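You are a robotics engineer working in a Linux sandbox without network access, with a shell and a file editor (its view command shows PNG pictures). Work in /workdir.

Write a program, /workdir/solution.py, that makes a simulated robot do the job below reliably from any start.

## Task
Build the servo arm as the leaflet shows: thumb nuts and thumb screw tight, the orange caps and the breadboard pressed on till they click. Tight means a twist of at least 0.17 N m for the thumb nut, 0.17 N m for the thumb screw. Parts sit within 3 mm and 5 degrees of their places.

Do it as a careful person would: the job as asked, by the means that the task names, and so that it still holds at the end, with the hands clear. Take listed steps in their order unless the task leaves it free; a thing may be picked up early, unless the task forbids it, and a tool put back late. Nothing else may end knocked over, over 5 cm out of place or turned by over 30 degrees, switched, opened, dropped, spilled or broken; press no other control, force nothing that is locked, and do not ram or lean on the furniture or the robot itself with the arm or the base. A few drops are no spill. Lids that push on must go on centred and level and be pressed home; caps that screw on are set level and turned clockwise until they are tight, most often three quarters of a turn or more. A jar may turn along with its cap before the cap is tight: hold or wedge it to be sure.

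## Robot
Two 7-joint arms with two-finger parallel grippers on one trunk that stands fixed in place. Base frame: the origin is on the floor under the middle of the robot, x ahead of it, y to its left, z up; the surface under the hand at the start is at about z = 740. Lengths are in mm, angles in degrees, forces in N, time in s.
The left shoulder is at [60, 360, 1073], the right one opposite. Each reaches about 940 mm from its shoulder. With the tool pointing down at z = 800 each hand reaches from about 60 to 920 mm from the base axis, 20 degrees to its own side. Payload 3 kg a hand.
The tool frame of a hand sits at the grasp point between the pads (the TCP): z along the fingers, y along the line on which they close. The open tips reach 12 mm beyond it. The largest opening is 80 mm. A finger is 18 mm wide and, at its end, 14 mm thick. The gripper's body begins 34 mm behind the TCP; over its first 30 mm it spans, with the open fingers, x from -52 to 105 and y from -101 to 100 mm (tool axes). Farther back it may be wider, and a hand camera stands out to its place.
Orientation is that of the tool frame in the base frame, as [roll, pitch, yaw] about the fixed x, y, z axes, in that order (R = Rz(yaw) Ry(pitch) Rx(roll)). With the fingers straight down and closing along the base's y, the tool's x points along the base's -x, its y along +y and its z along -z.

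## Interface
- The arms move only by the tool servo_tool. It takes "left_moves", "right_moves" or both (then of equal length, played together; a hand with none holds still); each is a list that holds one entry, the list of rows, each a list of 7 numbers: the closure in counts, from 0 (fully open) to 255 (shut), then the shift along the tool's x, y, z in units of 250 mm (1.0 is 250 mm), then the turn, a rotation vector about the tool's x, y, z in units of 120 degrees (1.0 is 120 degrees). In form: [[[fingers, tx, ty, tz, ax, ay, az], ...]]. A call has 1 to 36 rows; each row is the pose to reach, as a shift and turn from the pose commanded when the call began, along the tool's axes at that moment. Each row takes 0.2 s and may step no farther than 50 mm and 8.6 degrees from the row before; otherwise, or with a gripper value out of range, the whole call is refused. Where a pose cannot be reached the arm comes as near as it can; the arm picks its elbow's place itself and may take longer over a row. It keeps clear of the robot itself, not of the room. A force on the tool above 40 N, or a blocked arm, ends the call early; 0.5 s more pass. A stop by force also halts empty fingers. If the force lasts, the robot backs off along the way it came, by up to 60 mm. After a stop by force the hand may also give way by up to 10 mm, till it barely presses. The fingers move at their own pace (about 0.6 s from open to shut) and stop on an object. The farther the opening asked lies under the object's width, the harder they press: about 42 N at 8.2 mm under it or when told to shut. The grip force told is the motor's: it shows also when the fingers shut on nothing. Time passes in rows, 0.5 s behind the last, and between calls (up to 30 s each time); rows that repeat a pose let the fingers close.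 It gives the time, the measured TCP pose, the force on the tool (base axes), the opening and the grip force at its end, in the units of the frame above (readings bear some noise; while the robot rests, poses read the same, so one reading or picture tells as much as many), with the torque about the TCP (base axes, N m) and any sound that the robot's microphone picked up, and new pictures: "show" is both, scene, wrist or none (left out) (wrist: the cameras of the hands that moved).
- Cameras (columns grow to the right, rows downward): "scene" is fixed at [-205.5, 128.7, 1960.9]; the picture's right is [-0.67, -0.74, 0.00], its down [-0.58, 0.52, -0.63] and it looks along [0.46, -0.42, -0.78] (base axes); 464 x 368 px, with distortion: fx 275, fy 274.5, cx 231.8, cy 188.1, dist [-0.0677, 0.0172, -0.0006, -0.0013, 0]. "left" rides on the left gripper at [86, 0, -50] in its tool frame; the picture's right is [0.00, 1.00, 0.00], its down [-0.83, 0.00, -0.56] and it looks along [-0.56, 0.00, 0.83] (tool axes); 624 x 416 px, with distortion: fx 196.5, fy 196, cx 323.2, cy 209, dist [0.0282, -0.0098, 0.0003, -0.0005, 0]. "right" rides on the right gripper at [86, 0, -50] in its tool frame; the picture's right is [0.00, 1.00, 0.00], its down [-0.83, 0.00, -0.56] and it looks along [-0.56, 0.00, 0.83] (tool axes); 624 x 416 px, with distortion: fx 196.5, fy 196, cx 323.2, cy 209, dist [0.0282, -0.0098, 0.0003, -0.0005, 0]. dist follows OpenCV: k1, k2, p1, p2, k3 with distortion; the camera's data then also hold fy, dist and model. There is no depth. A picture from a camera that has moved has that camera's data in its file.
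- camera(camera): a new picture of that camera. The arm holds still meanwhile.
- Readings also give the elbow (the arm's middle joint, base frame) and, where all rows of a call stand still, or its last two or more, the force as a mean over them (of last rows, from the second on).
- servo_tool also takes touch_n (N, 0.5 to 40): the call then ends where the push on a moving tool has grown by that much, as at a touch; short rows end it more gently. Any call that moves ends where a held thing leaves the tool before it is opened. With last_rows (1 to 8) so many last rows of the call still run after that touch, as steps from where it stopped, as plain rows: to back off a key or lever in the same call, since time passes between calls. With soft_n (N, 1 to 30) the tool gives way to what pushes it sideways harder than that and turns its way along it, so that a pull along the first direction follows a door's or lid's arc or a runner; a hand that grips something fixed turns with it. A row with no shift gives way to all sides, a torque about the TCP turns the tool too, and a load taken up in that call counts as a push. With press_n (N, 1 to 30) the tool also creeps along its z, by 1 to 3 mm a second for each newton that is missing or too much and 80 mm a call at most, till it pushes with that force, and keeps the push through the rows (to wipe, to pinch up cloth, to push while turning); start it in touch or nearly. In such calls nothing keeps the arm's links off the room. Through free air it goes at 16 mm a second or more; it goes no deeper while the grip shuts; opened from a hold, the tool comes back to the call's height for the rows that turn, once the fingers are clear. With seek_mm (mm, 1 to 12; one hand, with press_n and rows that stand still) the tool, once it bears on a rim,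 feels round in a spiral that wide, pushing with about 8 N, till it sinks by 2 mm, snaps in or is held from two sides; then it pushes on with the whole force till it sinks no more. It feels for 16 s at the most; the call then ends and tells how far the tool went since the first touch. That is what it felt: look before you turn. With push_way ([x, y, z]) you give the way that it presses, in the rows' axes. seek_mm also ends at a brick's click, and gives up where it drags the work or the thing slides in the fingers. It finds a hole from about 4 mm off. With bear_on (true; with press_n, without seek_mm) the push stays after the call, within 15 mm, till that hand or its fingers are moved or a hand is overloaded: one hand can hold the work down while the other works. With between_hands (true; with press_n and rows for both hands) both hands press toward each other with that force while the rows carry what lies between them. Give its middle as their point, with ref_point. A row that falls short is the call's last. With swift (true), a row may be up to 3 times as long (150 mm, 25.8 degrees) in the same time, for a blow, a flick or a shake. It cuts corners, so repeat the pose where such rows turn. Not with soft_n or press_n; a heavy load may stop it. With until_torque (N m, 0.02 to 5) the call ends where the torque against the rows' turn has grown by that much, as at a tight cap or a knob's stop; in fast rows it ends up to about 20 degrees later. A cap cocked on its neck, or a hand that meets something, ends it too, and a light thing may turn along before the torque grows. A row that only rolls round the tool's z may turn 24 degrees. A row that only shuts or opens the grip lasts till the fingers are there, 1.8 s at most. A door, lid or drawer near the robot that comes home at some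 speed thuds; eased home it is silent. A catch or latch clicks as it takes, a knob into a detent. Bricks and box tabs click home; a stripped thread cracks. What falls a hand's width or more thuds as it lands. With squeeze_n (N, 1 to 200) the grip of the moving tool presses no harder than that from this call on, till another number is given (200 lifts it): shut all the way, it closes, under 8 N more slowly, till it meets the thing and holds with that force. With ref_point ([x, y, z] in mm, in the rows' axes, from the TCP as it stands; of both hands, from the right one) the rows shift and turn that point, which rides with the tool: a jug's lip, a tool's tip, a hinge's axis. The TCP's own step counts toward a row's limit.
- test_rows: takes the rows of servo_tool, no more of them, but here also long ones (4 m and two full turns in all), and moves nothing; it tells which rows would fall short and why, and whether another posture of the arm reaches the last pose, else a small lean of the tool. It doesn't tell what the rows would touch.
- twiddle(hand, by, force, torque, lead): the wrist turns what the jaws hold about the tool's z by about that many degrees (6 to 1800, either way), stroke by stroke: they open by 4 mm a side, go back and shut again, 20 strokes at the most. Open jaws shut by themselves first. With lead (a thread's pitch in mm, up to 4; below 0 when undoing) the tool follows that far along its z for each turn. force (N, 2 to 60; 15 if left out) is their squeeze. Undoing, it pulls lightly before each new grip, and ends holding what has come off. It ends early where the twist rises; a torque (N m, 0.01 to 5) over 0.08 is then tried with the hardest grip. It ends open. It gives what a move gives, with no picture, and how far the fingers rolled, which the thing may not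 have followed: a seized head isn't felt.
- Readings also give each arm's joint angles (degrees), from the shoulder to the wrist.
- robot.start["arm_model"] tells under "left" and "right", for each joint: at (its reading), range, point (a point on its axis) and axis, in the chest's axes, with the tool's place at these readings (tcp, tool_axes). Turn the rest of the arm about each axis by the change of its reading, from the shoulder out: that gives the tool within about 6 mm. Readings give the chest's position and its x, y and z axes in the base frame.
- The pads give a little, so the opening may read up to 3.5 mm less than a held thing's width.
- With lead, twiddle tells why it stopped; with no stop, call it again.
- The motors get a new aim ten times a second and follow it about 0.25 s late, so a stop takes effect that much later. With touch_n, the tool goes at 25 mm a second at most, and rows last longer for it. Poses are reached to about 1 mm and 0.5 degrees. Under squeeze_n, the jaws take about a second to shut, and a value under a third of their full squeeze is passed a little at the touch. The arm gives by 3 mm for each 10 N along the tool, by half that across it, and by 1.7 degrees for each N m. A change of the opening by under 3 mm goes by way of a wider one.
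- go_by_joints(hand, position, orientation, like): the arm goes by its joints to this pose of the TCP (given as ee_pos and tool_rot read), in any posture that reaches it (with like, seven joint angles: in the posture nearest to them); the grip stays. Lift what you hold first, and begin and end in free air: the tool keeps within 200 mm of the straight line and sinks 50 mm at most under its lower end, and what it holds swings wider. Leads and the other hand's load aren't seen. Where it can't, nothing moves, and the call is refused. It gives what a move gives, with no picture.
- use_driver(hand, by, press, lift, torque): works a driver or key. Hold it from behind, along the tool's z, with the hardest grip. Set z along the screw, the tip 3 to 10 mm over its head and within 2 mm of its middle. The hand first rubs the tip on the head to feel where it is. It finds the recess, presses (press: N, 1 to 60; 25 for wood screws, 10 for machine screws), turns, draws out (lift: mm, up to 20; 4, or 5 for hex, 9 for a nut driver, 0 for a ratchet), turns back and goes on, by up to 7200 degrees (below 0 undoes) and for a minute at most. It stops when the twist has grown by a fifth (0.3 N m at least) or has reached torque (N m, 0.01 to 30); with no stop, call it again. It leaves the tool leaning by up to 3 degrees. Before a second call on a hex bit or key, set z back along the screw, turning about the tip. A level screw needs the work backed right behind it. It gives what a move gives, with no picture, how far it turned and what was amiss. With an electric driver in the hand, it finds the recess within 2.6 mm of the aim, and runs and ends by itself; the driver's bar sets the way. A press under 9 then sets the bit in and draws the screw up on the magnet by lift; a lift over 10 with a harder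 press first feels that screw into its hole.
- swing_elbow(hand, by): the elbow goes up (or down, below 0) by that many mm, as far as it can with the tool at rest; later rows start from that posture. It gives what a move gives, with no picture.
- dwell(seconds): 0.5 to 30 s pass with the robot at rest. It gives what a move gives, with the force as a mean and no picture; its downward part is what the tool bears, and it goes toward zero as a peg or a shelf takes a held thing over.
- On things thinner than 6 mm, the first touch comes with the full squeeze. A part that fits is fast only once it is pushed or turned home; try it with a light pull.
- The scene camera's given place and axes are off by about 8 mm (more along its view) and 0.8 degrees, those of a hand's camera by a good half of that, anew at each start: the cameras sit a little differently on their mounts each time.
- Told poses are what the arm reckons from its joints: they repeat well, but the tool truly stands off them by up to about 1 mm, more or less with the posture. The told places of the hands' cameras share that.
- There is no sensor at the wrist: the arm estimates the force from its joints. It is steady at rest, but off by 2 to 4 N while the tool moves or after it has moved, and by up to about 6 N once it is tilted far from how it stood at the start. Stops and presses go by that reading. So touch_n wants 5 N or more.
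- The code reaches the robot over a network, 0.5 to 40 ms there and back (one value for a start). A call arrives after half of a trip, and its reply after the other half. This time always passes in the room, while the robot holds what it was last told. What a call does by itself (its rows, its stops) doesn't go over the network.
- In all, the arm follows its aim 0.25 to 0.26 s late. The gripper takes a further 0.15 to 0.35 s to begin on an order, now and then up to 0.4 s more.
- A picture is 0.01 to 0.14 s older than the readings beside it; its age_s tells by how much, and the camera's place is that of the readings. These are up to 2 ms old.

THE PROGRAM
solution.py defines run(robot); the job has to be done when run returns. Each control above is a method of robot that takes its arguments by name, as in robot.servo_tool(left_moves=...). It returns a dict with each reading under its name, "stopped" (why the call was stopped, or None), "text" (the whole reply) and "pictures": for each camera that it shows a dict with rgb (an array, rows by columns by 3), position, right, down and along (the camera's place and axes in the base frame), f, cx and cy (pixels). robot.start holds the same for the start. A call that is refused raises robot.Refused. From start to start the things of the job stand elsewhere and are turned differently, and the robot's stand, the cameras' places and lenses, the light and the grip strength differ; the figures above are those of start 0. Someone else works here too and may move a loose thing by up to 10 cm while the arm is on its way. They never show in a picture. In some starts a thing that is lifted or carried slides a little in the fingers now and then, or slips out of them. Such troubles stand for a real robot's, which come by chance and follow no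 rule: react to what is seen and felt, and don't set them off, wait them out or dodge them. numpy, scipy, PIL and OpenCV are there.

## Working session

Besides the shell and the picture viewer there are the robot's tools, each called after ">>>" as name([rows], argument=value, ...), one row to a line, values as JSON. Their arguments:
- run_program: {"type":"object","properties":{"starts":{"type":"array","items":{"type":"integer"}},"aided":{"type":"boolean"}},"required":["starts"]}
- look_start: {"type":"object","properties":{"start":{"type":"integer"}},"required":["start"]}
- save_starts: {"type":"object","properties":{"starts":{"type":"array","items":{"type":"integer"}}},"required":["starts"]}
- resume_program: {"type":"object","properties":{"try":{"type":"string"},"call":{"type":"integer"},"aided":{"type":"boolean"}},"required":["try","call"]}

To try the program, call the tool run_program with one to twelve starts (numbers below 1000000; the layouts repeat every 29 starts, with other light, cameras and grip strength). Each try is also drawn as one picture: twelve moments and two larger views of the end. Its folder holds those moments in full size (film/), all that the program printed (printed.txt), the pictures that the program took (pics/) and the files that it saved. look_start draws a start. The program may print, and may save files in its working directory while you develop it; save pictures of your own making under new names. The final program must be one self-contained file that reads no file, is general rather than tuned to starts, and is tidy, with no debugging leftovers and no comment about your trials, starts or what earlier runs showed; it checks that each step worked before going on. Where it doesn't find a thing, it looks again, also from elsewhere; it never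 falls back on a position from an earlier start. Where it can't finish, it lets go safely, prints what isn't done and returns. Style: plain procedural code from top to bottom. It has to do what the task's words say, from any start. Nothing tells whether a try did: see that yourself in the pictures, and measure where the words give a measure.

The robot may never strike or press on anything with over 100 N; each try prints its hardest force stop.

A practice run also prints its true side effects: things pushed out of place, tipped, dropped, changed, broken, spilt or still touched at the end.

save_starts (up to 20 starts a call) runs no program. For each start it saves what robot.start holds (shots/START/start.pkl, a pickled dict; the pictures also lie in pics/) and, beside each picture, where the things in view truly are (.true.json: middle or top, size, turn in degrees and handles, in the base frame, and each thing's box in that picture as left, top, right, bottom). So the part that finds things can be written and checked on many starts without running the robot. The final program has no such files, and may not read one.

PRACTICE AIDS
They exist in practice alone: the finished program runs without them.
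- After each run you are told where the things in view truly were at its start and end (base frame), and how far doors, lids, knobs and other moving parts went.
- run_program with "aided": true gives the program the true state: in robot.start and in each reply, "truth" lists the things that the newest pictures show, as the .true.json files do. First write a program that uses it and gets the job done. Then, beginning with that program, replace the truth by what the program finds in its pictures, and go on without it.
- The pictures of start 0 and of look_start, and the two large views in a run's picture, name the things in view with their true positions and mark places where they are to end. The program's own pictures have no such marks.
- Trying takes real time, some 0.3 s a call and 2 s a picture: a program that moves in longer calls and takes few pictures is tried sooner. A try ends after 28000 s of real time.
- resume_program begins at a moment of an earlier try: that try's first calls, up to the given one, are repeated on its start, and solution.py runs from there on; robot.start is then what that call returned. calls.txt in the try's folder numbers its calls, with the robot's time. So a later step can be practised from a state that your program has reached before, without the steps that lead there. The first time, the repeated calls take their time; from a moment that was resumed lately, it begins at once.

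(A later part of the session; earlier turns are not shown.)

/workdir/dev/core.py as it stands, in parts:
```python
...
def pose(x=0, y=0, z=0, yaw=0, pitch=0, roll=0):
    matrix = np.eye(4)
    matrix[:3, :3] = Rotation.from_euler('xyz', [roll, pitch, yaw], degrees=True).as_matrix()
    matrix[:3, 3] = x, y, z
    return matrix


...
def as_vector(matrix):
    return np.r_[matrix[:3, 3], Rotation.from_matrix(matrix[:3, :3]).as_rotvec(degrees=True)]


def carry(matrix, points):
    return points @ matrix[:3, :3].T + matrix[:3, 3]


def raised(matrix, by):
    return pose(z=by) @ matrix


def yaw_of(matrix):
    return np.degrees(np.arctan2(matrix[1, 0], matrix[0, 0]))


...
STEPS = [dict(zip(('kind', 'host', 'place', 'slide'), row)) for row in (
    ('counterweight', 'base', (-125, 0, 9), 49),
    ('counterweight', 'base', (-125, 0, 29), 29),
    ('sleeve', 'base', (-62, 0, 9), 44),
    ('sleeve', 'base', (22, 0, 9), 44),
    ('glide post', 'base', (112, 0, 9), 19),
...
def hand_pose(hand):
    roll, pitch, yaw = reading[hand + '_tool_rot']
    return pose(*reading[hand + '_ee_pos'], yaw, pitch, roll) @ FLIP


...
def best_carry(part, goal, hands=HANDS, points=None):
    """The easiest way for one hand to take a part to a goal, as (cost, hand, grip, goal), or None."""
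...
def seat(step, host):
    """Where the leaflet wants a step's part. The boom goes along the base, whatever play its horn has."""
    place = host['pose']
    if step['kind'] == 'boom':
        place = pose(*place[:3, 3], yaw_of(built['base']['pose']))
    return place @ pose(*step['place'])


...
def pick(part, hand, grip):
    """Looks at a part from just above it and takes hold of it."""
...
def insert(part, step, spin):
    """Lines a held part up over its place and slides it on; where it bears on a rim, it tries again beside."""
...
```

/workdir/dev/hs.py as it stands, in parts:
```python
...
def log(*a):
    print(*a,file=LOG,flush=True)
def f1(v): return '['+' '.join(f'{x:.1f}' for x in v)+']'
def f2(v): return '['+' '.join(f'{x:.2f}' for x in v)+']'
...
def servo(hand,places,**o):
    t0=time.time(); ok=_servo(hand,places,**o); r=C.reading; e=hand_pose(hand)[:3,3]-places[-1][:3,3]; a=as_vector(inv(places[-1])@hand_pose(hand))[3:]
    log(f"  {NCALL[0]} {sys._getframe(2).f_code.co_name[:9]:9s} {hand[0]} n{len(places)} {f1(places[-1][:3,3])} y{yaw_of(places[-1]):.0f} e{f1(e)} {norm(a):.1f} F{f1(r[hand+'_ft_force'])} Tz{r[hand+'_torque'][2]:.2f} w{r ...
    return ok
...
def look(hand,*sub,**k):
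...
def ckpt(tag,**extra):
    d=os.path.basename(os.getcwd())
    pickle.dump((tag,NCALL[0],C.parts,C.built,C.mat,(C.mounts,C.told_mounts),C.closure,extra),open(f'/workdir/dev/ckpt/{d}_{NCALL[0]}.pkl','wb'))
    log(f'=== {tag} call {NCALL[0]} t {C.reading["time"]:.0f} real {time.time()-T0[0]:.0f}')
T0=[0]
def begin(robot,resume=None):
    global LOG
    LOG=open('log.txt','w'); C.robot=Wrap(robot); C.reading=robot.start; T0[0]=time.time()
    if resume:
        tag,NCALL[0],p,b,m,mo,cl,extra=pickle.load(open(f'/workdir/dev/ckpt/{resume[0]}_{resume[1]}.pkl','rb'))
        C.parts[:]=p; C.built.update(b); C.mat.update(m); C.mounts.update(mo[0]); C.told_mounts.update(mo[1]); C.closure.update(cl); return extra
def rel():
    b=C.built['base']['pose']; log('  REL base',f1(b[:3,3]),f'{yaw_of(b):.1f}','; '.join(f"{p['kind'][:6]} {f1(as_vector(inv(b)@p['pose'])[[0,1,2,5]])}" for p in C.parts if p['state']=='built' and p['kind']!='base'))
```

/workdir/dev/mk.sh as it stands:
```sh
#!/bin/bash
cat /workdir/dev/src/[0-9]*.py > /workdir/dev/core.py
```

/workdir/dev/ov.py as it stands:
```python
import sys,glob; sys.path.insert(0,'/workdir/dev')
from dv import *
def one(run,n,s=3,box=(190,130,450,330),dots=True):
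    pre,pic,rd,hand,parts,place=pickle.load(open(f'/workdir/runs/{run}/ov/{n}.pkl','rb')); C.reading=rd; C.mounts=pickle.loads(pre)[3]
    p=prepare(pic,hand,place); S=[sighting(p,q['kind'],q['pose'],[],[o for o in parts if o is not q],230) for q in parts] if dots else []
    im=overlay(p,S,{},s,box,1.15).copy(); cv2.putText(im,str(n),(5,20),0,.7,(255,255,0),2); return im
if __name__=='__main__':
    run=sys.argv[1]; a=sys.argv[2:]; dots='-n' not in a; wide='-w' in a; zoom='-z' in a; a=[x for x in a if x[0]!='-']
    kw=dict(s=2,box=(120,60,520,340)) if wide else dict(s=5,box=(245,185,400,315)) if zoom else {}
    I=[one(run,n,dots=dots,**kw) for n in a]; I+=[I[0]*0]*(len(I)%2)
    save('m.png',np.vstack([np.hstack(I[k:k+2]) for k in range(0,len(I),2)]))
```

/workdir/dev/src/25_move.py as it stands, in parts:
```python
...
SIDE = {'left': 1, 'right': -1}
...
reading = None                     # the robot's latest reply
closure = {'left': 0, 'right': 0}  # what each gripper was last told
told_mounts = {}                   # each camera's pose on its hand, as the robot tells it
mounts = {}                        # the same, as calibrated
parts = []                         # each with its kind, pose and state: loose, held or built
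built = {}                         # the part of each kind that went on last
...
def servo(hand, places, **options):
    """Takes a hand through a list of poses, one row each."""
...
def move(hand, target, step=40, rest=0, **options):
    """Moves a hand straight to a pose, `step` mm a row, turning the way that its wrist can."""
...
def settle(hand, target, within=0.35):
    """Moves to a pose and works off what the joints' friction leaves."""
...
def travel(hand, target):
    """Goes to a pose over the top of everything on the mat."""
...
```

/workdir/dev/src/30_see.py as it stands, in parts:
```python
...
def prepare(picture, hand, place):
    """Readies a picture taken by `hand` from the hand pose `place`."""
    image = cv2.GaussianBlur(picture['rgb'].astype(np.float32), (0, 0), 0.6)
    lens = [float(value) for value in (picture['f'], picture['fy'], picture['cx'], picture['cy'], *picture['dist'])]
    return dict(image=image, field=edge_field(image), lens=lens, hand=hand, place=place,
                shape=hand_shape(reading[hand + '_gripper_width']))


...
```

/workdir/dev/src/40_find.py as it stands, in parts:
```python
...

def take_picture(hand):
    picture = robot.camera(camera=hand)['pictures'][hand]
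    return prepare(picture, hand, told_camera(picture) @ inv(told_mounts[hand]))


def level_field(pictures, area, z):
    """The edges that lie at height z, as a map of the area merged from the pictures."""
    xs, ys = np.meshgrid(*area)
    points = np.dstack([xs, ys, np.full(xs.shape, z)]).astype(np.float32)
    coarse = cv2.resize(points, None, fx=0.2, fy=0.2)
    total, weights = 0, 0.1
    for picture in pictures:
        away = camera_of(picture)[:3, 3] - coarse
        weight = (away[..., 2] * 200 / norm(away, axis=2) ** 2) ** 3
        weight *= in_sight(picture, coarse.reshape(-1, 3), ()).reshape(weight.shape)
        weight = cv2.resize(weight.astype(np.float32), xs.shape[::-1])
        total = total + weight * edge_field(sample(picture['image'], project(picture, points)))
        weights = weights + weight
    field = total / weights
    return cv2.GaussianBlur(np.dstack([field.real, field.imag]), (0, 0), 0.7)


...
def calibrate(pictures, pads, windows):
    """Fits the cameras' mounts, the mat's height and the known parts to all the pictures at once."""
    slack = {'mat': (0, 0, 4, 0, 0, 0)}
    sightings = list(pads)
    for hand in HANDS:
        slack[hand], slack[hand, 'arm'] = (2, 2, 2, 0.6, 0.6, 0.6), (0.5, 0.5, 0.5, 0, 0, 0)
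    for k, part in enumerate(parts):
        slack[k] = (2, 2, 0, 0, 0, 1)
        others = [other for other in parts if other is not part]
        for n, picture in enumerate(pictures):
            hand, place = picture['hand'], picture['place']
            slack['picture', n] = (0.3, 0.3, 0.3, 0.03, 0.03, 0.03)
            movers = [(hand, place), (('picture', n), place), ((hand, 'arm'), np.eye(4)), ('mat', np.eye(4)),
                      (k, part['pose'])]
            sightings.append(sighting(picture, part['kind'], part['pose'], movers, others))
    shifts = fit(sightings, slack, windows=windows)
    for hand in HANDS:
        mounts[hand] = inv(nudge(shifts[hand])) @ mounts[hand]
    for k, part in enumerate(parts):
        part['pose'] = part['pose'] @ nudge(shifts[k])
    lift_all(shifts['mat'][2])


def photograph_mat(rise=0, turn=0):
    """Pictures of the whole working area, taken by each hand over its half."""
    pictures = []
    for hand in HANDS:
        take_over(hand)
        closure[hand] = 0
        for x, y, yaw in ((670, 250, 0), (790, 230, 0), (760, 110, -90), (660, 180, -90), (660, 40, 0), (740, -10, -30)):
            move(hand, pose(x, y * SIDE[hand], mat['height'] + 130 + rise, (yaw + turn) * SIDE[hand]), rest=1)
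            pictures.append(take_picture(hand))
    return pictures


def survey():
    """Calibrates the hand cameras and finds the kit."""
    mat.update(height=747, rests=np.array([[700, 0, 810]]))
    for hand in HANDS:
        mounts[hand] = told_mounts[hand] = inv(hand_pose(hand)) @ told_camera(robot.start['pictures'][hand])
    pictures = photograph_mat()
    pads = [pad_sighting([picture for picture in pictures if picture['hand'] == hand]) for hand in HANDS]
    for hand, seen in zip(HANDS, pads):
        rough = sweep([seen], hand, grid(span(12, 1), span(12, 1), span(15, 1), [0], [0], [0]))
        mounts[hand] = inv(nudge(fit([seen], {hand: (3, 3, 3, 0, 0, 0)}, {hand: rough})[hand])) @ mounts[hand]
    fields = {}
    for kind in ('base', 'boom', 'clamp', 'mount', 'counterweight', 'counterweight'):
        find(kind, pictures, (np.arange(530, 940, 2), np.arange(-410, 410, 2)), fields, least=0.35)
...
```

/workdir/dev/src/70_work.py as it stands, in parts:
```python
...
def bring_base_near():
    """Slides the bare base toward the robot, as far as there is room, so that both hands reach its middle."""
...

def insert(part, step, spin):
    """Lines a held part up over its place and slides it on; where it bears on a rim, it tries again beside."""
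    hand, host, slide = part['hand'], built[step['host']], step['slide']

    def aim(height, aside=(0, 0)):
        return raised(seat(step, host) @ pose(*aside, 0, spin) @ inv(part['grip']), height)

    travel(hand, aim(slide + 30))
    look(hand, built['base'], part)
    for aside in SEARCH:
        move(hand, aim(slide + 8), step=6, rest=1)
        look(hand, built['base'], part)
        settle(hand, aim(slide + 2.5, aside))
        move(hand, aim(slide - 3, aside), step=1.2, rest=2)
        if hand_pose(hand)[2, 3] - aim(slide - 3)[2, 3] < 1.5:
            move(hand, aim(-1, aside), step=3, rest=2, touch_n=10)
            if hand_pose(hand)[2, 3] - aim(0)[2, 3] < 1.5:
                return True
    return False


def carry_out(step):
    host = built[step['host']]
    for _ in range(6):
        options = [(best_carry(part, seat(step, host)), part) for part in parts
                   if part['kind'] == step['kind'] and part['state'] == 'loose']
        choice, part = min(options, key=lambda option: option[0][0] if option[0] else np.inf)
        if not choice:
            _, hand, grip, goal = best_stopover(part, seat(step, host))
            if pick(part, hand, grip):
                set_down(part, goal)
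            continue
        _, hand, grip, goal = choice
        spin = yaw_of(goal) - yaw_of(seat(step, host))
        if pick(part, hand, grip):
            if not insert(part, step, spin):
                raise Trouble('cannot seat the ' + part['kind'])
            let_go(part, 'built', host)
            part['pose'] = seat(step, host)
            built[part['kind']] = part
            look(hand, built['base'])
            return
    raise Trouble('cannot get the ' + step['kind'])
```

```bash
cd /workdir; python dev/ov.py 015_start0 100 102 149 152 -z; grep -E '^ +(10[0-9]|11[0-2]|15[0-2]) ' runs/015_start0/log.txt | cut -c1-160
```

```text
  101 move      l n2 [773.1 42.4 835.2] y-75 e[-0.6 -0.9 0.2] 0.4 F[-0.6 0.5 -0.5] Tz-0.02 w14.7/42.6 t156 1.5s 
  103 move      l n4 [772.4 43.8 825.2] y-75 e[0.2 0.1 -0.2] 0.2 F[-0.8 0.1 -0.7] Tz0.03 w14.7/42.1 t158 2.0s 
  104 move      l n3 [772.4 43.8 820.2] y-75 e[0.8 -0.2 2.8] 0.5 F[-1.8 0.5 3.1] Tz-0.01 w14.7/42.2 t159 1.8s 
  105 move      l n1 [773.2 43.6 830.0] y-75 e[-0.9 0.8 -3.4] 0.0 F[0.1 1.2 -1.0] Tz-0.02 w14.7/41.7 t160 1.6s 
  106 move      l n2 [772.6 43.0 825.2] y-75 e[-0.0 -0.9 0.3] 0.3 F[-0.8 -1.4 -0.8] Tz0.03 w14.7/41.7 t161 1.1s 
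  107 move      l n4 [772.6 43.0 820.2] y-75 e[0.6 0.5 2.7] 0.3 F[-1.5 -0.1 2.9] Tz0.00 w14.7/42.1 t162 2.2s 
  108 move      l n1 [773.2 43.5 829.9] y-75 e[-0.4 0.3 -3.3] 0.1 F[-0.9 0.3 -0.9] Tz0.00 w14.7/42.2 t163 1.3s 
  109 move      l n2 [772.8 42.4 825.2] y-75 e[0.2 -0.2 0.7] 0.3 F[-0.8 0.1 -0.9] Tz0.00 w14.7/41.8 t164 1.5s 
  110 move      l n4 [772.8 42.4 820.2] y-75 e[0.2 0.0 2.9] 0.3 F[-2.0 1.0 2.5] Tz0.00 w14.7/41.8 t165 2.3s 
  111 move      l n1 [773.0 42.4 830.1] y-75 e[-0.1 0.1 -3.0] 0.0 F[0.6 -0.1 -2.3] Tz-0.17 w14.7/41.8 t166 2.0s 
  112 move      l n2 [773.0 41.8 825.3] y-75 e[-0.5 0.1 1.0] 0.3 F[0.1 -0.2 -1.2] Tz-0.02 w14.7/42.2 t167 1.4s 
  150 move      l n4 [773.5 43.9 824.1] y-75 e[0.5 0.1 0.3] 0.3 F[-0.9 1.2 0.5] Tz0.07 w14.7/41.3 t203 2.1s 
  151 <module>  l n2 [774.0 44.0 824.4] y-75 e[-3.0 -3.4 -45.4] 0.6 F[-1.5 -0.5 0.0] Tz0.17 w14.7/41.5 t210 20.3s {'press_n': 8, 'seek_mm': 4}
```

View /workdir/view/m.png

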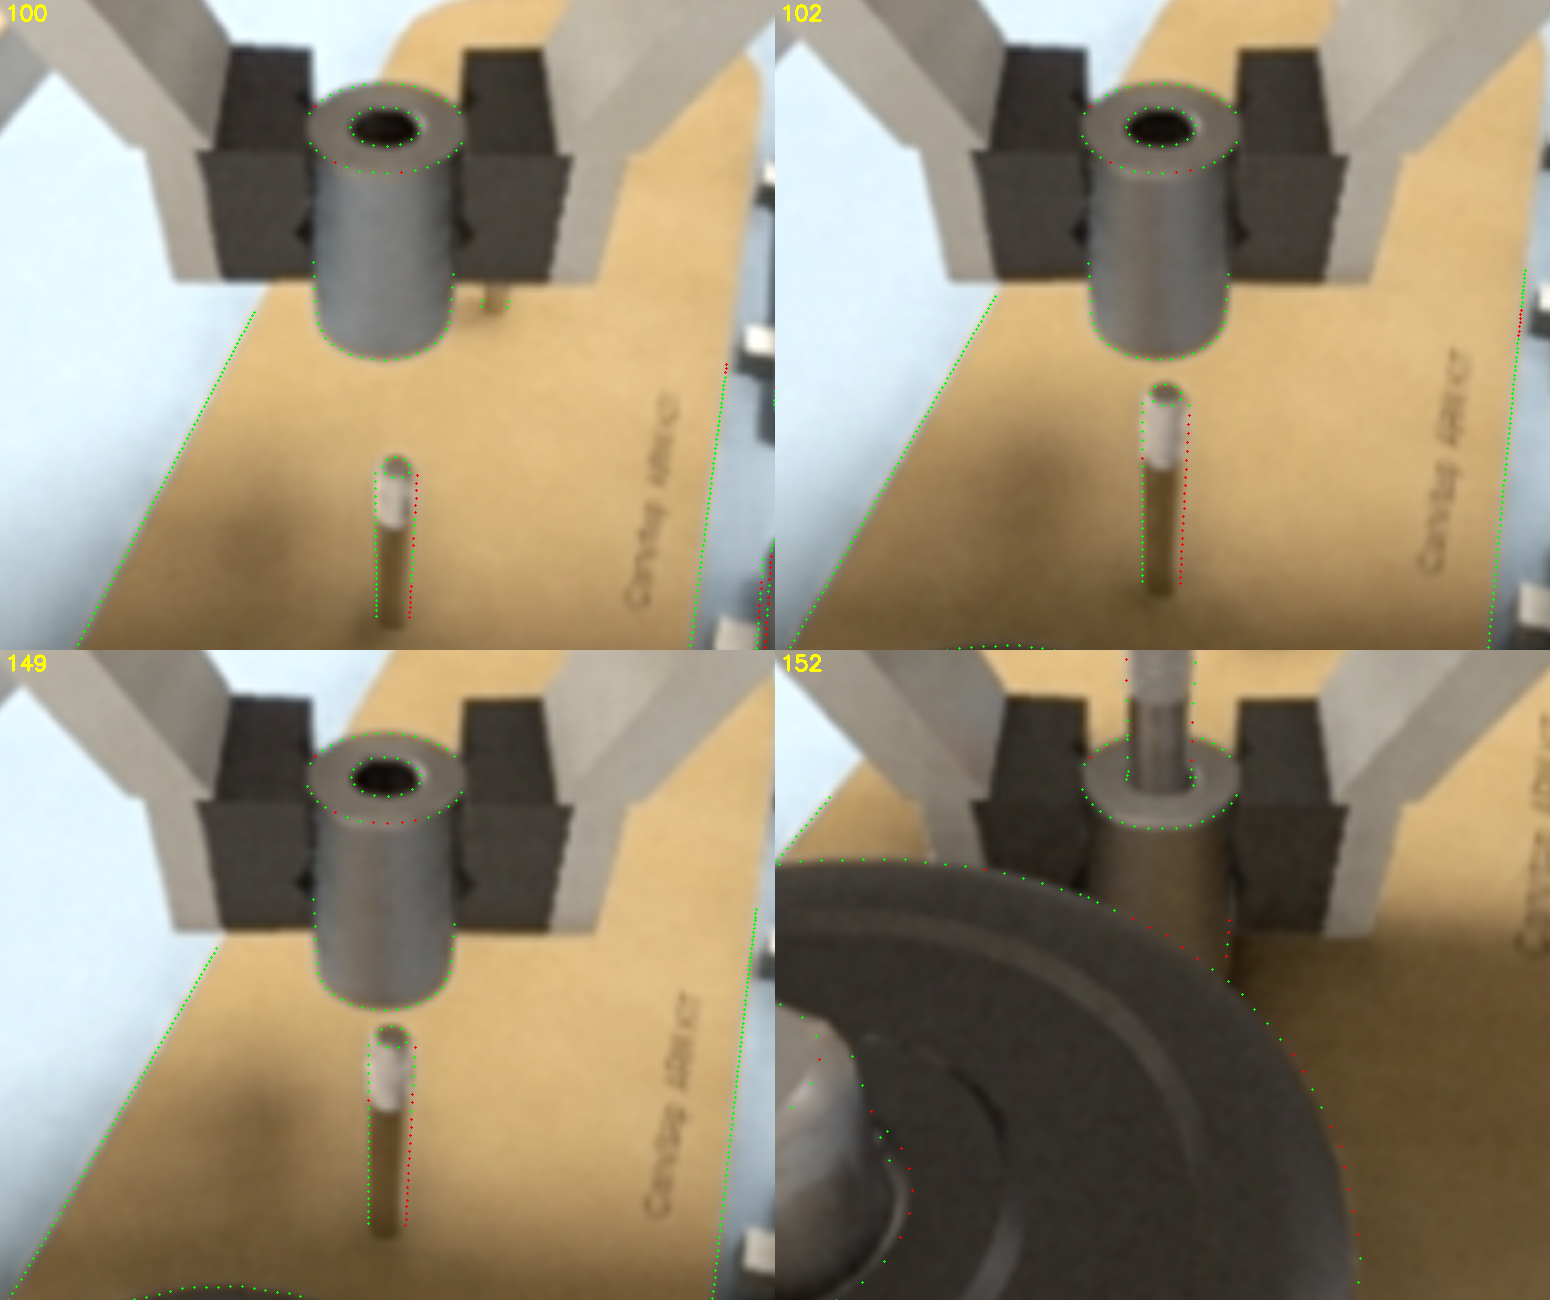

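```bash
cd /workdir; python - <<'E'
import sys,glob; sys.path.insert(0,'dev')
from hs import *
for run,ns in (('015_start0',(89,100,102,149,152)),('014_start0',(98,190,228,244,254,278,328,374,383))):
  for n in ns:
    pre,pic,rd,hand,parts,place=pickle.load(open(f'/workdir/runs/{run}/ov/{n}.pkl','rb')); C.reading=rd
    b=[p for p in parts if p['kind']=='base'][0]
    print(n,hand,f1(hand_pose(hand)[:3,3]),f2(as_vector(inv(hand_pose(hand))@place)),pic['position'],pic.get('age_s'),f1(b['pose'][:3,3]),f'{yaw_of(b["pose"]):.2f}','stud',f1(carry(b['pose'],np.array([-62,0,53]))))
print(pic.keys())
E
```

```text
89 left [622.1 196.8 820.2] [0.58 1.50 -0.14 0.05 0.06 -0.00] [580.4 270.5 869.8] 0.022 [772.0 -20.3 748.9] -90.65 stud [772.7 41.7 801.9]
100 left [772.7 43.4 853.5] [0.53 2.15 -0.11 0.03 0.04 0.06] [751.  125.5 902.8] 0.019 [772.5 -20.2 748.9] -90.65 stud [773.2 41.8 801.9]
102 left [772.5 41.5 835.4] [0.38 1.78 -0.13 0.03 0.05 0.04] [750.8 125.3 882. ] 0.025 [772.2 -20.2 749.0] -90.65 stud [772.9 41.8 802.0]
149 left [772.6 41.6 834.9] [0.22 1.73 -0.38 0.08 0.02 0.02] [750.2 124.9 882.1] 0.042 [772.2 -20.4 748.8] -90.66 stud [773.0 41.6 801.8]
152 left [771.0 40.6 779.0] [0.53 2.02 -0.22 0.06 0.03 0.00] [749.5 123.8 826.4] 0.039 [771.8 -20.3 749.1] -90.98 stud [772.9 41.7 802.1]
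98 left [772.2 41.7 831.1] [-0.00 1.89 -0.46 0.09 0.01 0.04] [750.4 125.9 877.3] 0.019 [772.4 -19.9 748.7] -90.66 stud [773.1 42.1 801.7]
190 left [772.4 -42.3 831.8] [0.39 1.14 -0.44 0.01 0.02 -0.00] [706.1  23.1 862.8] 0.018 [772.1 -19.8 748.6] -90.65 stud [772.8 42.2 801.6]
228 left [766.3 266.5 842.3] [0.46 1.33 -0.11 0.04 0.07 0.06] [723.5 340.2 891.2] 0.027 [772.0 -19.9 748.6] -90.62 stud [772.7 42.1 801.6]
244 right [653.1 205.4 844.2] [-0.26 0.62 0.12 0.00 -0.03 0.03] [605.9 123.9 878.6] 0.027 [770.8 -19.2 749.0] -90.46 stud [771.3 42.8 802.0]
254 right [769.2 -131.4 830.1] [-0.28 0.51 0.07 -0.08 -0.06 -0.05] [ 703.  -198.   865.2] 0.02 [770.0 -19.1 749.1] -90.59 stud [770.6 42.9 802.1]
278 left [773.3 -0.4 823.4] [-0.05 1.99 -0.42 0.03 0.00 0.06] [775.4  88.9 865. ] 0.021 [772.6 -20.2 748.8] -90.71 stud [773.4 41.8 801.8]
328 left [774.5 0.7 834.7] [0.03 1.92 -0.43 0.03 -0.00 0.03] [775.8  93.3 868.2] 0.032 [772.7 -20.5 748.7] -90.74 stud [773.5 41.5 801.7]
374 right [691.6 -79.0 821.2] [-0.33 0.68 -0.01 -0.02 -0.05 0.00] [ 690.8 -169.9  863.5] 0.041 [771.2 -20.6 748.3] -89.95 stud [771.2 41.4 801.3]
383 right [769.7 -0.9 824.1] [-0.44 0.99 -0.02 -0.05 -0.01 0.01] [767.9 -91.4 867.4] 0.031 [769.6 -21.3 749.3] -90.69 stud [770.3 40.7 802.3]
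dict_keys(['position', 'right', 'down', 'along', 'f', 'cx', 'cy', 'fy', 'dist', 'model', 'age_s', 'rgb'])
```

```bash
cd /workdir; python - <<'E'
p='dev/src/40_find.py'; s=open(p).read()
a=s.index('def take_picture'); b=s.index('def level_field')
s=s[:a]+'''def take_picture(hand):
    servo(hand, [hand_pose(hand)], show='wrist')
    return prepare(reading['pictures'][hand], hand, hand_pose(hand))


'''+s[b:]
s=s.replace("mounts[hand] = told_mounts[hand] = inv","mounts[hand] = inv").replace("(yaw + turn) * SIDE[hand]), rest=1)","(yaw + turn) * SIDE[hand]))")
open(p,'w').write(s)
p='dev/src/25_move.py'; s=open(p).read()
s=s.replace('''told_mounts = {}                   # each camera's pose on its hand, as the robot tells it
mounts = {}                        # the same, as calibrated
''','''mounts = {}                        # each camera's pose on its hand
''')
open(p,'w').write(s)
p='dev/hs.py'; s=open(p).read()
s=s.replace("(C.mounts,C.told_mounts)","(C.mounts,)").replace(" C.told_mounts.update(mo[1]);","")
s=s.replace("""    log(f"  {NCALL[0]} {sys""","""    if 'show' not in o: log(f"  {NCALL[0]} {sys""")
open(p,'w').write(s)
p='dev/src/70_work.py'; s=open(p).read()
a=s.index('def insert'); b=s.index('def carry_out')
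s=s[:a]+'''def insert(part, step, spin):
    """Lines a held part up over its place and slides it on; where it bears on a rim, it feels for the way in."""
    hand, host, slide = part['hand'], built[step['host']], step['slide']

    def aim(height):
        return raised(seat(step, host) @ pose(yaw=spin) @ inv(part['grip']), height)

    def height():
        return hand_pose(hand)[2, 3] - aim(0)[2, 3]

    travel(hand, aim(slide + 30))
    look(hand, built['base'], part)
    for attempt in range(4):
        move(hand, aim(slide + 8), step=8)
        look(hand, built['base'], part)
        settle(hand, aim(slide + 2))
        move(hand, raised(hand_pose(hand), slide - 3 - height()), step=1.7, rest=1)
        if height() < slide - 1.7:
            move(hand, raised(hand_pose(hand), -1.5 - height()), step=5, touch_n=10)
        elif attempt:
            servo(hand, [hand_pose(hand)] * 2, press_n=8, seek_mm=3)
        if height() < 1.5:
            return True
    return False


'''+s[b:]
open(p,'w').write(s)
E
bash dev/mk.sh
cat > solution.py <<'E'
import sys
sys.path.insert(0,'/workdir/dev')
from hs import *
def run(robot):
    begin(robot)
    C.survey(); ckpt('survey',k=-1); log(C.mounts)
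    C.bring_base_near(); ckpt('base',k=0); rel()
    for k in range(0,8):
        C.carry_out(STEPS[k]); ckpt(STEPS[k]['kind'],k=k+1); rel()
E
python dev/fake.py 0 7 17 2>&1 | cut -c1-330
```

```text
0 33s mat 748.99 [-86.73   0.3   59.33] [-81.83   2.86  53.52] [1.16 0.23]
    base 79/58 boom 77/38 clamp 82/67 mount 85/28 counter 89/35 breadbo 85/72 pan ser 75/62 right c 68/27 left cl 61/35 cover 78/49 horn 78/64 claw se 74/54 thumb s 71/0 thumb n 88/33 glide p 93/22 cap 87/41 sleeve 89/0
7 34s mat 749.33 [-90.72  -0.81  55.78] [-80.69  -0.28  49.37] [2.23 0.42]
    base 69/58 boom 68/39 clamp 76/71 mount 73/39 counter 87/30 breadbo 82/71 pan ser 74/60 right c 60/22 left cl 58/33 cover 70/32 horn 70/57 claw se 65/41 thumb s 75/21 thumb n 91/38 glide p 96/18 cap 78/35 sleeve 82/0
17 37s mat 749.01 [-84.45   2.1   51.52] [-88.03  -1.73  50.7 ] [0.89 0.63]
    base 77/54 boom 79/40 clamp 87/65 mount 83/34 counter 88/27 breadbo 83/70 pan ser 68/56 right c 67/28 left cl 58/31 cover 80/47 horn 76/62 claw se 75/52 thumb s 75/0 thumb n 84/35 glide p 94/29 cap 91/38 sleeve 80/0
```

>>> run_program(starts=[0], aided=true)

```text
start 0: the program ran to its end; ended at 356 s after 236 calls; force stops 0; side effects: none; picture: runs/016_start0/film.png
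truly, at the start (base frame, mm): fibreboard arm base middle [790.0, -25.0, 778.0], turned -90.0 degrees; counterweight middle [762.0, 201.0, 759.0], turned -90.0 degrees; spacer sleeve middle [620.0, 197.0, 761.0], turned -90.0 degrees; counterweight middle [848.0, 205.0, 759.0], turned -90.0 degrees; spacer sleeve middle [688.0, 250.0, 761.0], turned -90.0 degrees; black servo mount middle [690.0, 60.0, 759.0], turned -90.0 degrees; pan servo middle [689.0, 175.0, 771.0], turned -98.0 degrees; silver servo clamp middle [690.0, -80.0, 761.0], turned -90.0 degrees; glide post middle [765.0, 267.0, 775.0], turned -90.0 degrees; servo horn middle [620.0, -183.0, 757.0], turned -70.0 degrees; arm boom middle [620.0, -44.0, 772.0], turned -90.0 degrees; claw servo middle [687.0, -185.0, 764.0], turned -80.0 degrees; left claw finger middle [828.0, -270.0, 756.0], turned -90.0 degrees; right claw finger middle [767.0, -270.0, 756.0], turned -90.0 degrees; claw cover middle [695.0, -303.0, 759.0], turned -90.0 degrees; thumb nut middle [618.0, 90.0, 756.0], turned -90.0 degrees
truly, at the end (base frame, mm): fibreboard arm base middle [770.0, -21.0, 778.0], turned -90.0 degrees; counterweight middle [769.0, 104.0, 768.0], turned -90.0 degrees; spacer sleeve middle [770.0, 40.0, 770.0], turned -106.0 degrees; counterweight middle [770.0, 104.0, 788.0], turned -105.0 degrees; spacer sleeve middle [770.0, -43.0, 770.0], turned -107.0 degrees; black servo mount middle [770.0, 0.0, 784.0], turned -90.0 degrees; pan servo middle [770.0, 0.0, 783.0], turned -90.0 degrees; silver servo clamp middle [770.0, -1.0, 791.0], turned -90.0 degrees; glide post middle [770.0, -133.0, 784.0], turned -120.0 degrees; servo horn middle [620.0, -183.0, 757.0], turned -70.0 degrees; arm boom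 middle [620.0, -44.0, 772.0], turned -90.0 degrees; claw servo middle [687.0, -185.0, 764.0], turned -80.0 degrees; left claw finger middle [828.0, -270.0, 756.0], turned -90.0 degrees; right claw finger middle [767.0, -270.0, 756.0], turned -90.0 degrees; claw cover middle [695.0, -303.0, 759.0], turned -90.0 degrees; thumb nut middle [618.0, 90.0, 756.0], turned -90.0 degrees
```

```bash
cd /workdir; grep -E 'LOOK|===|REL|!|seek|array|\]\]' runs/016_start0/log.txt | cut -c1-230
```

```text
=== survey call 28 t 38 real 89
{'left': array([[ -0.01,   0.82,   0.57, -86.72],
       [  0.  ,   0.  ,   0.  ,   1.  ]]), 'right': array([[ -0.01,   0.83,   0.56, -81.84],
       [  0.  ,   0.  ,   0.  ,   1.  ]])}
  LOOK 30 dz0.45 mat749.4 SUB base 0.92 d[-0.6 -0.4 0.0]; T-base[-0.5 0.8 0.4]0 3.5s
  LOOK 38 dz0.00 mat749.4 SUB base 0.93 d[-0.3 0.5 0.0]; T-base[-0.7 1.3 -0.0]0 2.8s
=== base call 38 t 83 real 135
  REL base [769.3 -19.7 749.0] -90.0 
  LOOK 43 dz-0.28 mat749.1 base:79; SUB counterweight 0.82 d[0.2 -1.2 -0.0]; T-count[-0.0 -0.3 0.6]0 2.0s
  LOOK 50 dz0.15 mat749.3 SUB base 0.75 d[-0.1 -0.2 0.0]; HELD counterweight 0.78 d[0.0 0.1 0.0] r[-0.0 0.0 0.0]; T-base[-0.4 0.2 -0.2]0; T-count[-0.0 0.3 1.2]0 2.2s
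  LOOK 52 dz-0.11 mat749.2 SUB base 0.74 d[0.2 -0.1 -0.0]; HELD counterweight 0.73 d[-0.0 0.0 0.0] r[-0.0 0.1 -0.0]; T-base[-0.5 -0.0 -0.3]0; T-count[-0.3 0.1 1.0]0 2.4s
  LOOK 62 dz0.07 mat749.2 SUB base 0.79 d[0.0 0.1 0.0]; count:80; T-base[-0.4 -0.1 -0.2]0 2.0s
=== counterweight call 62 t 115 real 184
  REL base [769.6 -21.1 748.8] -89.9 counte [-124.9 -0.3 9.0 0.0]
  LOOK 66 dz0.28 mat749.5 base:75; SUB counterweight 0.88 d[0.1 -0.3 0.0]; count:78; T-count[-0.3 -0.5 1.0]0 1.7s
  LOOK 74 dz-0.47 mat749.1 SUB base 0.90 d[-0.3 0.0 -0.1]; HELD counterweight 0.72 d[-0.3 0.0 -0.4] r[0.1 0.2 0.0]; count:84; T-base[-0.1 -0.0 -0.4]0; T-count[-0.6 -0.5 0.5]0 2.4s
  LOOK 76 dz-0.02 mat749.0 SUB base 0.92 d[-0.0 0.2 0.0]; HELD counterweight 0.63 d[-0.0 0.0 -0.1] r[0.1 -0.0 0.0]; count:71; T-base[0.1 0.0 -0.4]0; T-count[-0.3 0.6 0.8]0 2.9s
  LOOK 83 dz0.07 mat749.1 SUB base 0.93 d[-0.0 0.1 -0.1]; count:79; count:65; T-base[0.1 0.1 -0.4]0 2.0s
=== counterweight call 83 t 141 real 229
  REL base [770.1 -20.9 748.6] -89.9 counte [-124.9 0.4 29.0 0.0]; counte [-124.7 -0.6 9.0 0.0]
  LOOK 86 dz0.15 mat749.3 SUB sleeve 0.88 d[-0.0 -0.1 0.0]; T-sleev[0.0 -0.2 0.3]0 1.8s
  LOOK 93 dz0.16 mat749.4 SUB base 0.90 d[-0.2 -0.5 -0.0]; count:77; count:33; HELD sleeve 0.73 d[-0.0 -0.1 0.0] r[-0.2 0.2 0.0]; T-base[-0.3 0.0 -0.0]0; T-sleev[-0.1 0.1 -0.1]0 tilt1 2.6s
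  LOOK 95 dz-0.03 mat749.4 SUB base 0.92 d[0.0 -0.0 0.0]; count:80; count:75; HELD sleeve 0.73 d[-0.0 -0.1 -0.0] r[-0.2 0.1 0.0]; T-base[-0.4 0.0 -0.1]0; T-sleev[0.2 -0.5 0.5]0 tilt1 2.2s
  LOOK 103 dz0.08 mat749.5 SUB base 0.92 d[-0.0 0.2 0.0]; count:81; count:79; sleev:68; T-base[-0.2 0.0 0.0]0 2.0s
=== sleeve call 103 t 169 real 272
  REL base [769.8 -21.0 749.0] -89.9 counte [-124.9 0.7 29.1 -0.0]; counte [-124.7 -0.3 9.0 0.0]; sleeve [-61.9 0.1 9.0 -0.0]
  LOOK 107 dz-0.38 mat749.1 ?thumb:36; SUB sleeve 0.89 d[-0.1 -0.3 -0.0]; T-sleev[0.0 -0.2 0.1]0 2.8s
  LOOK 114 dz0.17 mat749.3 SUB base 0.91 d[-0.3 0.1 -0.1]; count:77; count:52; HELD sleeve 0.88 d[-0.5 0.1 1.3] r[0.1 1.3 -0.0]; sleev:67; T-base[-0.1 0.0 -0.2]0; T-sleev[0.2 0.2 0.7]0 tilt1 3.0s
  LOOK 116 dz-0.06 mat749.2 SUB base 0.93 d[-0.3 0.2 -0.0]; count:62; count:63; HELD sleeve 0.86 d[0.0 0.0 -0.0] r[0.1 -0.0 -0.0]; sleev:65; T-base[0.1 0.3 -0.3]-0; T-sleev[-0.3 0.8 0.5]0 tilt1 2.3s
  LOOK 124 dz-0.07 mat749.1 SUB base 0.90 d[0.2 -0.1 -0.0]; count:60; count:58; HELD sleeve 0.85 d[0.0 0.0 -0.0] r[-0.0 -0.0 0.0]; sleev:75; T-base[-0.0 0.2 -0.3]-0; T-sleev[-0.5 0.7 0.8]0 tilt1 2.5s
  LOOK 132 dz0.09 mat749.2 SUB base 0.91 d[-0.1 0.1 0.1]; count:67; count:49; sleev:71; sleev:71; T-base[0.1 0.2 -0.2]0 2.1s
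=== sleeve call 132 t 205 real 335
  REL base [770.1 -20.8 748.8] -89.9 counte [-124.9 0.9 29.1 -0.0]; counte [-125.0 -0.4 9.0 -0.0]; sleeve [22.1 0.1 9.0 0.0]; sleeve [-61.4 0.0 9.0 -0.0]
  LOOK 135 dz-0.28 mat748.9 SUB glide post 0.83 d[-0.4 -0.5 0.0]; T-glide[0.1 -0.4 0.4]0 1.6s
  LOOK 148 dz0.04 mat749.0 SUB glide post 0.87 d[0.5 -0.0 -0.0]; T-glide[-0.5 -0.0 0.8]0 1.5s
  LOOK 153 dz0.00 mat749.0 base:92; count:69; count:60; SUB glide post 0.92 d[-0.8 0.7 0.0]; T-glide[-1.3 0.7 0.8]0 2.5s
  LOOK 161 dz0.24 mat749.2 SUB base 0.76 d[-0.1 0.2 0.1]; HELD glide post 0.87 d[-0.0 0.3 -0.1] r[0.1 -0.0 -0.0]; sleev:87; T-base[-0.5 1.2 -0.2]0; T-glide[0.2 1.6 0.7]0 1.9s
  LOOK 163 dz0.19 mat749.4 SUB base 0.80 d[-0.1 -0.2 0.1]; HELD glide post 0.83 d[0.0 -0.1 -0.1] r[-0.2 -0.1 0.0]; sleev:89; T-base[-0.7 1.3 -0.0]0; T-glide[-0.2 0.9 0.3]0 2.2s
  LOOK 170 dz-0.18 mat749.2 SUB base 0.78 d[-0.1 -0.1 0.1]; glide:81; sleev:87; T-base[-0.8 1.4 -0.2]0 1.9s
=== glide post call 170 t 266 real 413
  REL base [769.2 -19.6 748.8] -89.8 counte [-124.9 0.9 29.1 -0.0]; counte [-124.7 -0.5 9.0 -0.0]; glide  [112.1 0.2 9.0 -0.0]; sleeve [22.1 0.4 9.0 0.0]; sleeve [-61.4 0.0 9.0 -0.0]
  LOOK 175 dz0.15 mat749.4 base:77; SUB mount 0.79 d[-0.5 -0.8 -0.1]; count:88; count:75; sleev:84; T-mount[-0.0 0.2 0.9]-0 2.3s
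  LOOK 182 dz0.01 mat749.4 SUB base 0.95 d[-0.0 -0.3 -0.1]; HELD mount 0.89 d[0.3 0.0 -0.1] r[0.1 -0.1 0.0]; count:87; sleev:72; T-base[-0.3 0.3 -0.1]0; T-mount[0.4 0.7 0.5]0 2.0s
  LOOK 184 dz0.03 mat749.4 SUB base 0.97 d[0.0 0.1 0.0]; HELD mount 0.81 d[0.2 0.0 -0.1] r[0.0 0.0 -0.0]; count:90; sleev:73; T-base[-0.2 0.3 -0.0]0; T-mount[-0.1 -0.2 -0.2]-0 2.0s
  LOOK 190 dz0.21 mat749.6 SUB base 0.92 d[-0.4 -0.1 0.0]; mount:88; count:85; T-base[-0.3 0.7 0.2]0 1.9s
=== mount call 190 t 295 real 449
  REL base [769.7 -20.3 749.2] -89.9 mount [-20.2 -0.3 33.0 -0.0]; counte [-124.6 0.7 29.1 -0.0]; counte [-124.7 -0.5 9.0 -0.0]; glide  [112.1 0.2 9.0 -0.0]; sleeve [22.1 0.4 9.0 0.0]; sleeve [-61.6 0.2 9.0 -0.0]
  LOOK 193 dz-0.18 mat749.5 base:63; count:77; count:79; SUB pan servo 0.85 d[0.2 -0.1 0.0]; T-pan s[0.3 -0.1 0.5]0 1.5s
  LOOK 205 dz-0.08 mat749.4 SUB base 0.96 d[0.0 0.2 -0.0]; mount:88; count:85; HELD pan servo 0.63 d[0.0 -0.0 0.1] r[-0.1 0.1 -0.0]; T-base[-0.2 0.3 -0.1]0; T-pan s[0.6 0.5 0.0]-0 2.1s
  LOOK 207 dz-0.03 mat749.3 SUB base 0.96 d[0.1 -0.2 0.0]; mount:82; count:81; HELD pan servo 0.52 d[0.1 -0.0 -0.0] r[0.0 -0.1 0.0]; T-base[-0.3 0.2 -0.1]0; T-pan s[0.3 0.0 -0.2]-0 2.2s
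  LOOK 215 dz0.07 mat749.4 SUB base 0.94 d[-0.2 -0.1 -0.0]; mount:88; count:83; pan s:70; T-base[-0.4 0.4 -0.0]0 1.8s
=== pan servo call 215 t 325 real 494
  REL base [769.6 -20.6 749.0] -90.0 mount [-20.5 -0.3 32.9 -0.1]; counte [-124.6 0.8 29.1 -0.0]; counte [-124.6 -0.5 9.0 -0.0]; pan se [-20.6 -0.1 11.9 -0.2]; glide  [112.1 0.2 9.0 -0.0]; sleeve [22.1 0.4 9.0 0.0]; sleeve [-61.6 
  LOOK 220 dz0.22 mat749.6 base:79; SUB clamp 0.96 d[-0.2 0.6 -0.1]; mount:73; pan s:67; glide:85; sleev:64; T-clamp[-0.5 0.4 0.6]-0 1.6s
  LOOK 227 dz0.02 mat749.7 SUB base 0.95 d[0.5 -0.2 0.0]; HELD clamp 0.83 d[-0.1 -0.0 -0.5] r[0.3 0.2 -0.0]; mount:72; T-base[-0.5 0.9 0.2]0; T-clamp[-0.6 0.5 -0.0]-0 1.8s
  LOOK 229 dz0.27 mat749.9 SUB base 0.92 d[-0.3 -0.2 -0.0]; HELD clamp 0.82 d[0.0 0.0 -0.2] r[0.2 -0.2 0.0]; mount:70; count:78; T-base[-0.7 1.2 0.5]0; T-clamp[-0.4 1.1 0.4]-0 1.9s
  LOOK 236 dz-0.28 mat749.6 SUB base 0.90 d[0.3 -0.1 0.0]; clamp:93; mount:53; count:69; count:50; pan s:79; T-base[-0.8 1.0 0.2]0 1.9s
=== clamp call 236 t 356 real 533
  REL base [769.2 -20.0 749.2] -90.0 clamp [-20.0 0.1 38.0 -0.1]; mount [-20.7 -0.3 33.0 -0.1]; counte [-124.5 0.8 29.1 -0.0]; counte [-124.6 -0.5 9.0 -0.0]; pan se [-20.7 -0.1 11.9 -0.1]; glide  [112.2 0.4 9.0 -0.0]; sleeve [22.2
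```

```bash
cd /workdir; cat >> dev/hs.py <<'E'
def grab(k):
    step=STEPS[k]; host=C.built[step['host']]
    options = [(best_carry(part, seat(step, host)), part) for part in parts if part['kind'] == step['kind'] and part['state'] == 'loose']
    (_,hand,grip,goal),part=min(options,key=lambda o:o[0][0] if o[0] else np.inf); spin = yaw_of(goal) - yaw_of(seat(step, host))
    assert C.pick(part,hand,grip)
    def aim(h): return raised(seat(step, host) @ pose(0,0, 0, spin) @ inv(part['grip']), h)
    slide=step['slide']; C.travel(hand,aim(slide+30)); C.look(hand,C.built['base'],part); C.move(hand,aim(slide+8),step=8); C.look(hand,C.built['base'],part); C.settle(hand,aim(slide+2))
    return part,hand,aim,slide
def st(tag,hand,aim):
    r=C.reading; log(tag,NCALL[0],f2(as_vector(inv(aim(0))@hand_pose(hand))),'F',r[hand+'_ft_force'],'T',r[hand+'_torque'],'w',r[hand+'_gripper_width'],r[hand+'_finger_force'],'t',r['time'],f'real {time.time()-T0[0]:.0f}')
E
cat > solution.py <<'E'
import sys
sys.path.insert(0,'/workdir/dev')
from hs import *
def run(robot):
    begin(robot,('016_start0',236))
    part,hand,aim,slide=grab(8); ckpt('nut over',k=8)
    C.move(hand,raised(hand_pose(hand),-8),step=1,touch_n=6); st('touch',hand,aim)
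    C.look(hand)
    for k in range(3):
        C.reading=C.robot.twiddle(hand=hand,by=360,force=20,torque=0.25,lead=1); st('twiddle',hand,aim); log(C.reading.keys())
        C.look(hand); log([t for t in C.reading['truth'] if 'nut' in t['name']])
        if C.reading['stopped']: break
E
```

```text
(no output)
```

>>> resume_program(try="016_start0", call=236, aided=true)

```text
start 0: the program ran to its end; ended at 477 s after 24 calls; force stops 0; side effects: ak nut0 is still touched; picture: runs/017_start0/film.png
truly, at the start (base frame, mm): fibreboard arm base middle [790.0, -25.0, 778.0], turned -90.0 degrees; counterweight middle [762.0, 201.0, 759.0], turned -90.0 degrees; spacer sleeve middle [620.0, 197.0, 761.0], turned -90.0 degrees; counterweight middle [848.0, 205.0, 759.0], turned -90.0 degrees; spacer sleeve middle [688.0, 250.0, 761.0], turned -90.0 degrees; black servo mount middle [690.0, 60.0, 759.0], turned -90.0 degrees; pan servo middle [689.0, 175.0, 771.0], turned -98.0 degrees; silver servo clamp middle [690.0, -80.0, 761.0], turned -90.0 degrees; glide post middle [765.0, 267.0, 775.0], turned -90.0 degrees; servo horn middle [620.0, -183.0, 757.0], turned -70.0 degrees; arm boom middle [620.0, -44.0, 772.0], turned -90.0 degrees; claw servo middle [687.0, -185.0, 764.0], turned -80.0 degrees; left claw finger middle [828.0, -270.0, 756.0], turned -90.0 degrees; right claw finger middle [767.0, -270.0, 756.0], turned -90.0 degrees; claw cover middle [695.0, -303.0, 759.0], turned -90.0 degrees; thumb nut middle [618.0, 90.0, 756.0], turned -90.0 degrees
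truly, at the end (base frame, mm): fibreboard arm base middle [769.0, -22.0, 778.0], turned -90.0 degrees; counterweight middle [769.0, 103.0, 768.0], turned -90.0 degrees; spacer sleeve middle [769.0, 40.0, 770.0], turned -107.0 degrees; counterweight middle [770.0, 103.0, 788.0], turned -105.0 degrees; spacer sleeve middle [769.0, -44.0, 770.0], turned -107.0 degrees; black servo mount middle [769.0, -1.0, 784.0], turned -90.0 degrees; pan servo middle [769.0, -1.0, 783.0], turned -90.0 degrees; silver servo clamp middle [769.0, -2.0, 791.0], turned -90.0 degrees; glide post middle [769.0, -134.0, 784.0], turned -120.0 degrees; servo horn middle [620.0, -183.0, 757.0], turned -70.0 degrees; arm boom middle [620.0, -44.0, 772.0], turned -90.0 degrees; claw servo middle [687.0, -185.0, 764.0], turned -80.0 degrees; left claw finger middle [828.0, -270.0, 756.0], turned -90.0 degrees; right claw finger middle [767.0, -270.0, 756.0], turned -90.0 degrees; claw cover middle [695.0, -303.0, 759.0], turned -90.0 degrees; thumb nut middle [769.0, 40.0, 804.0], turned -91.0 degrees
```

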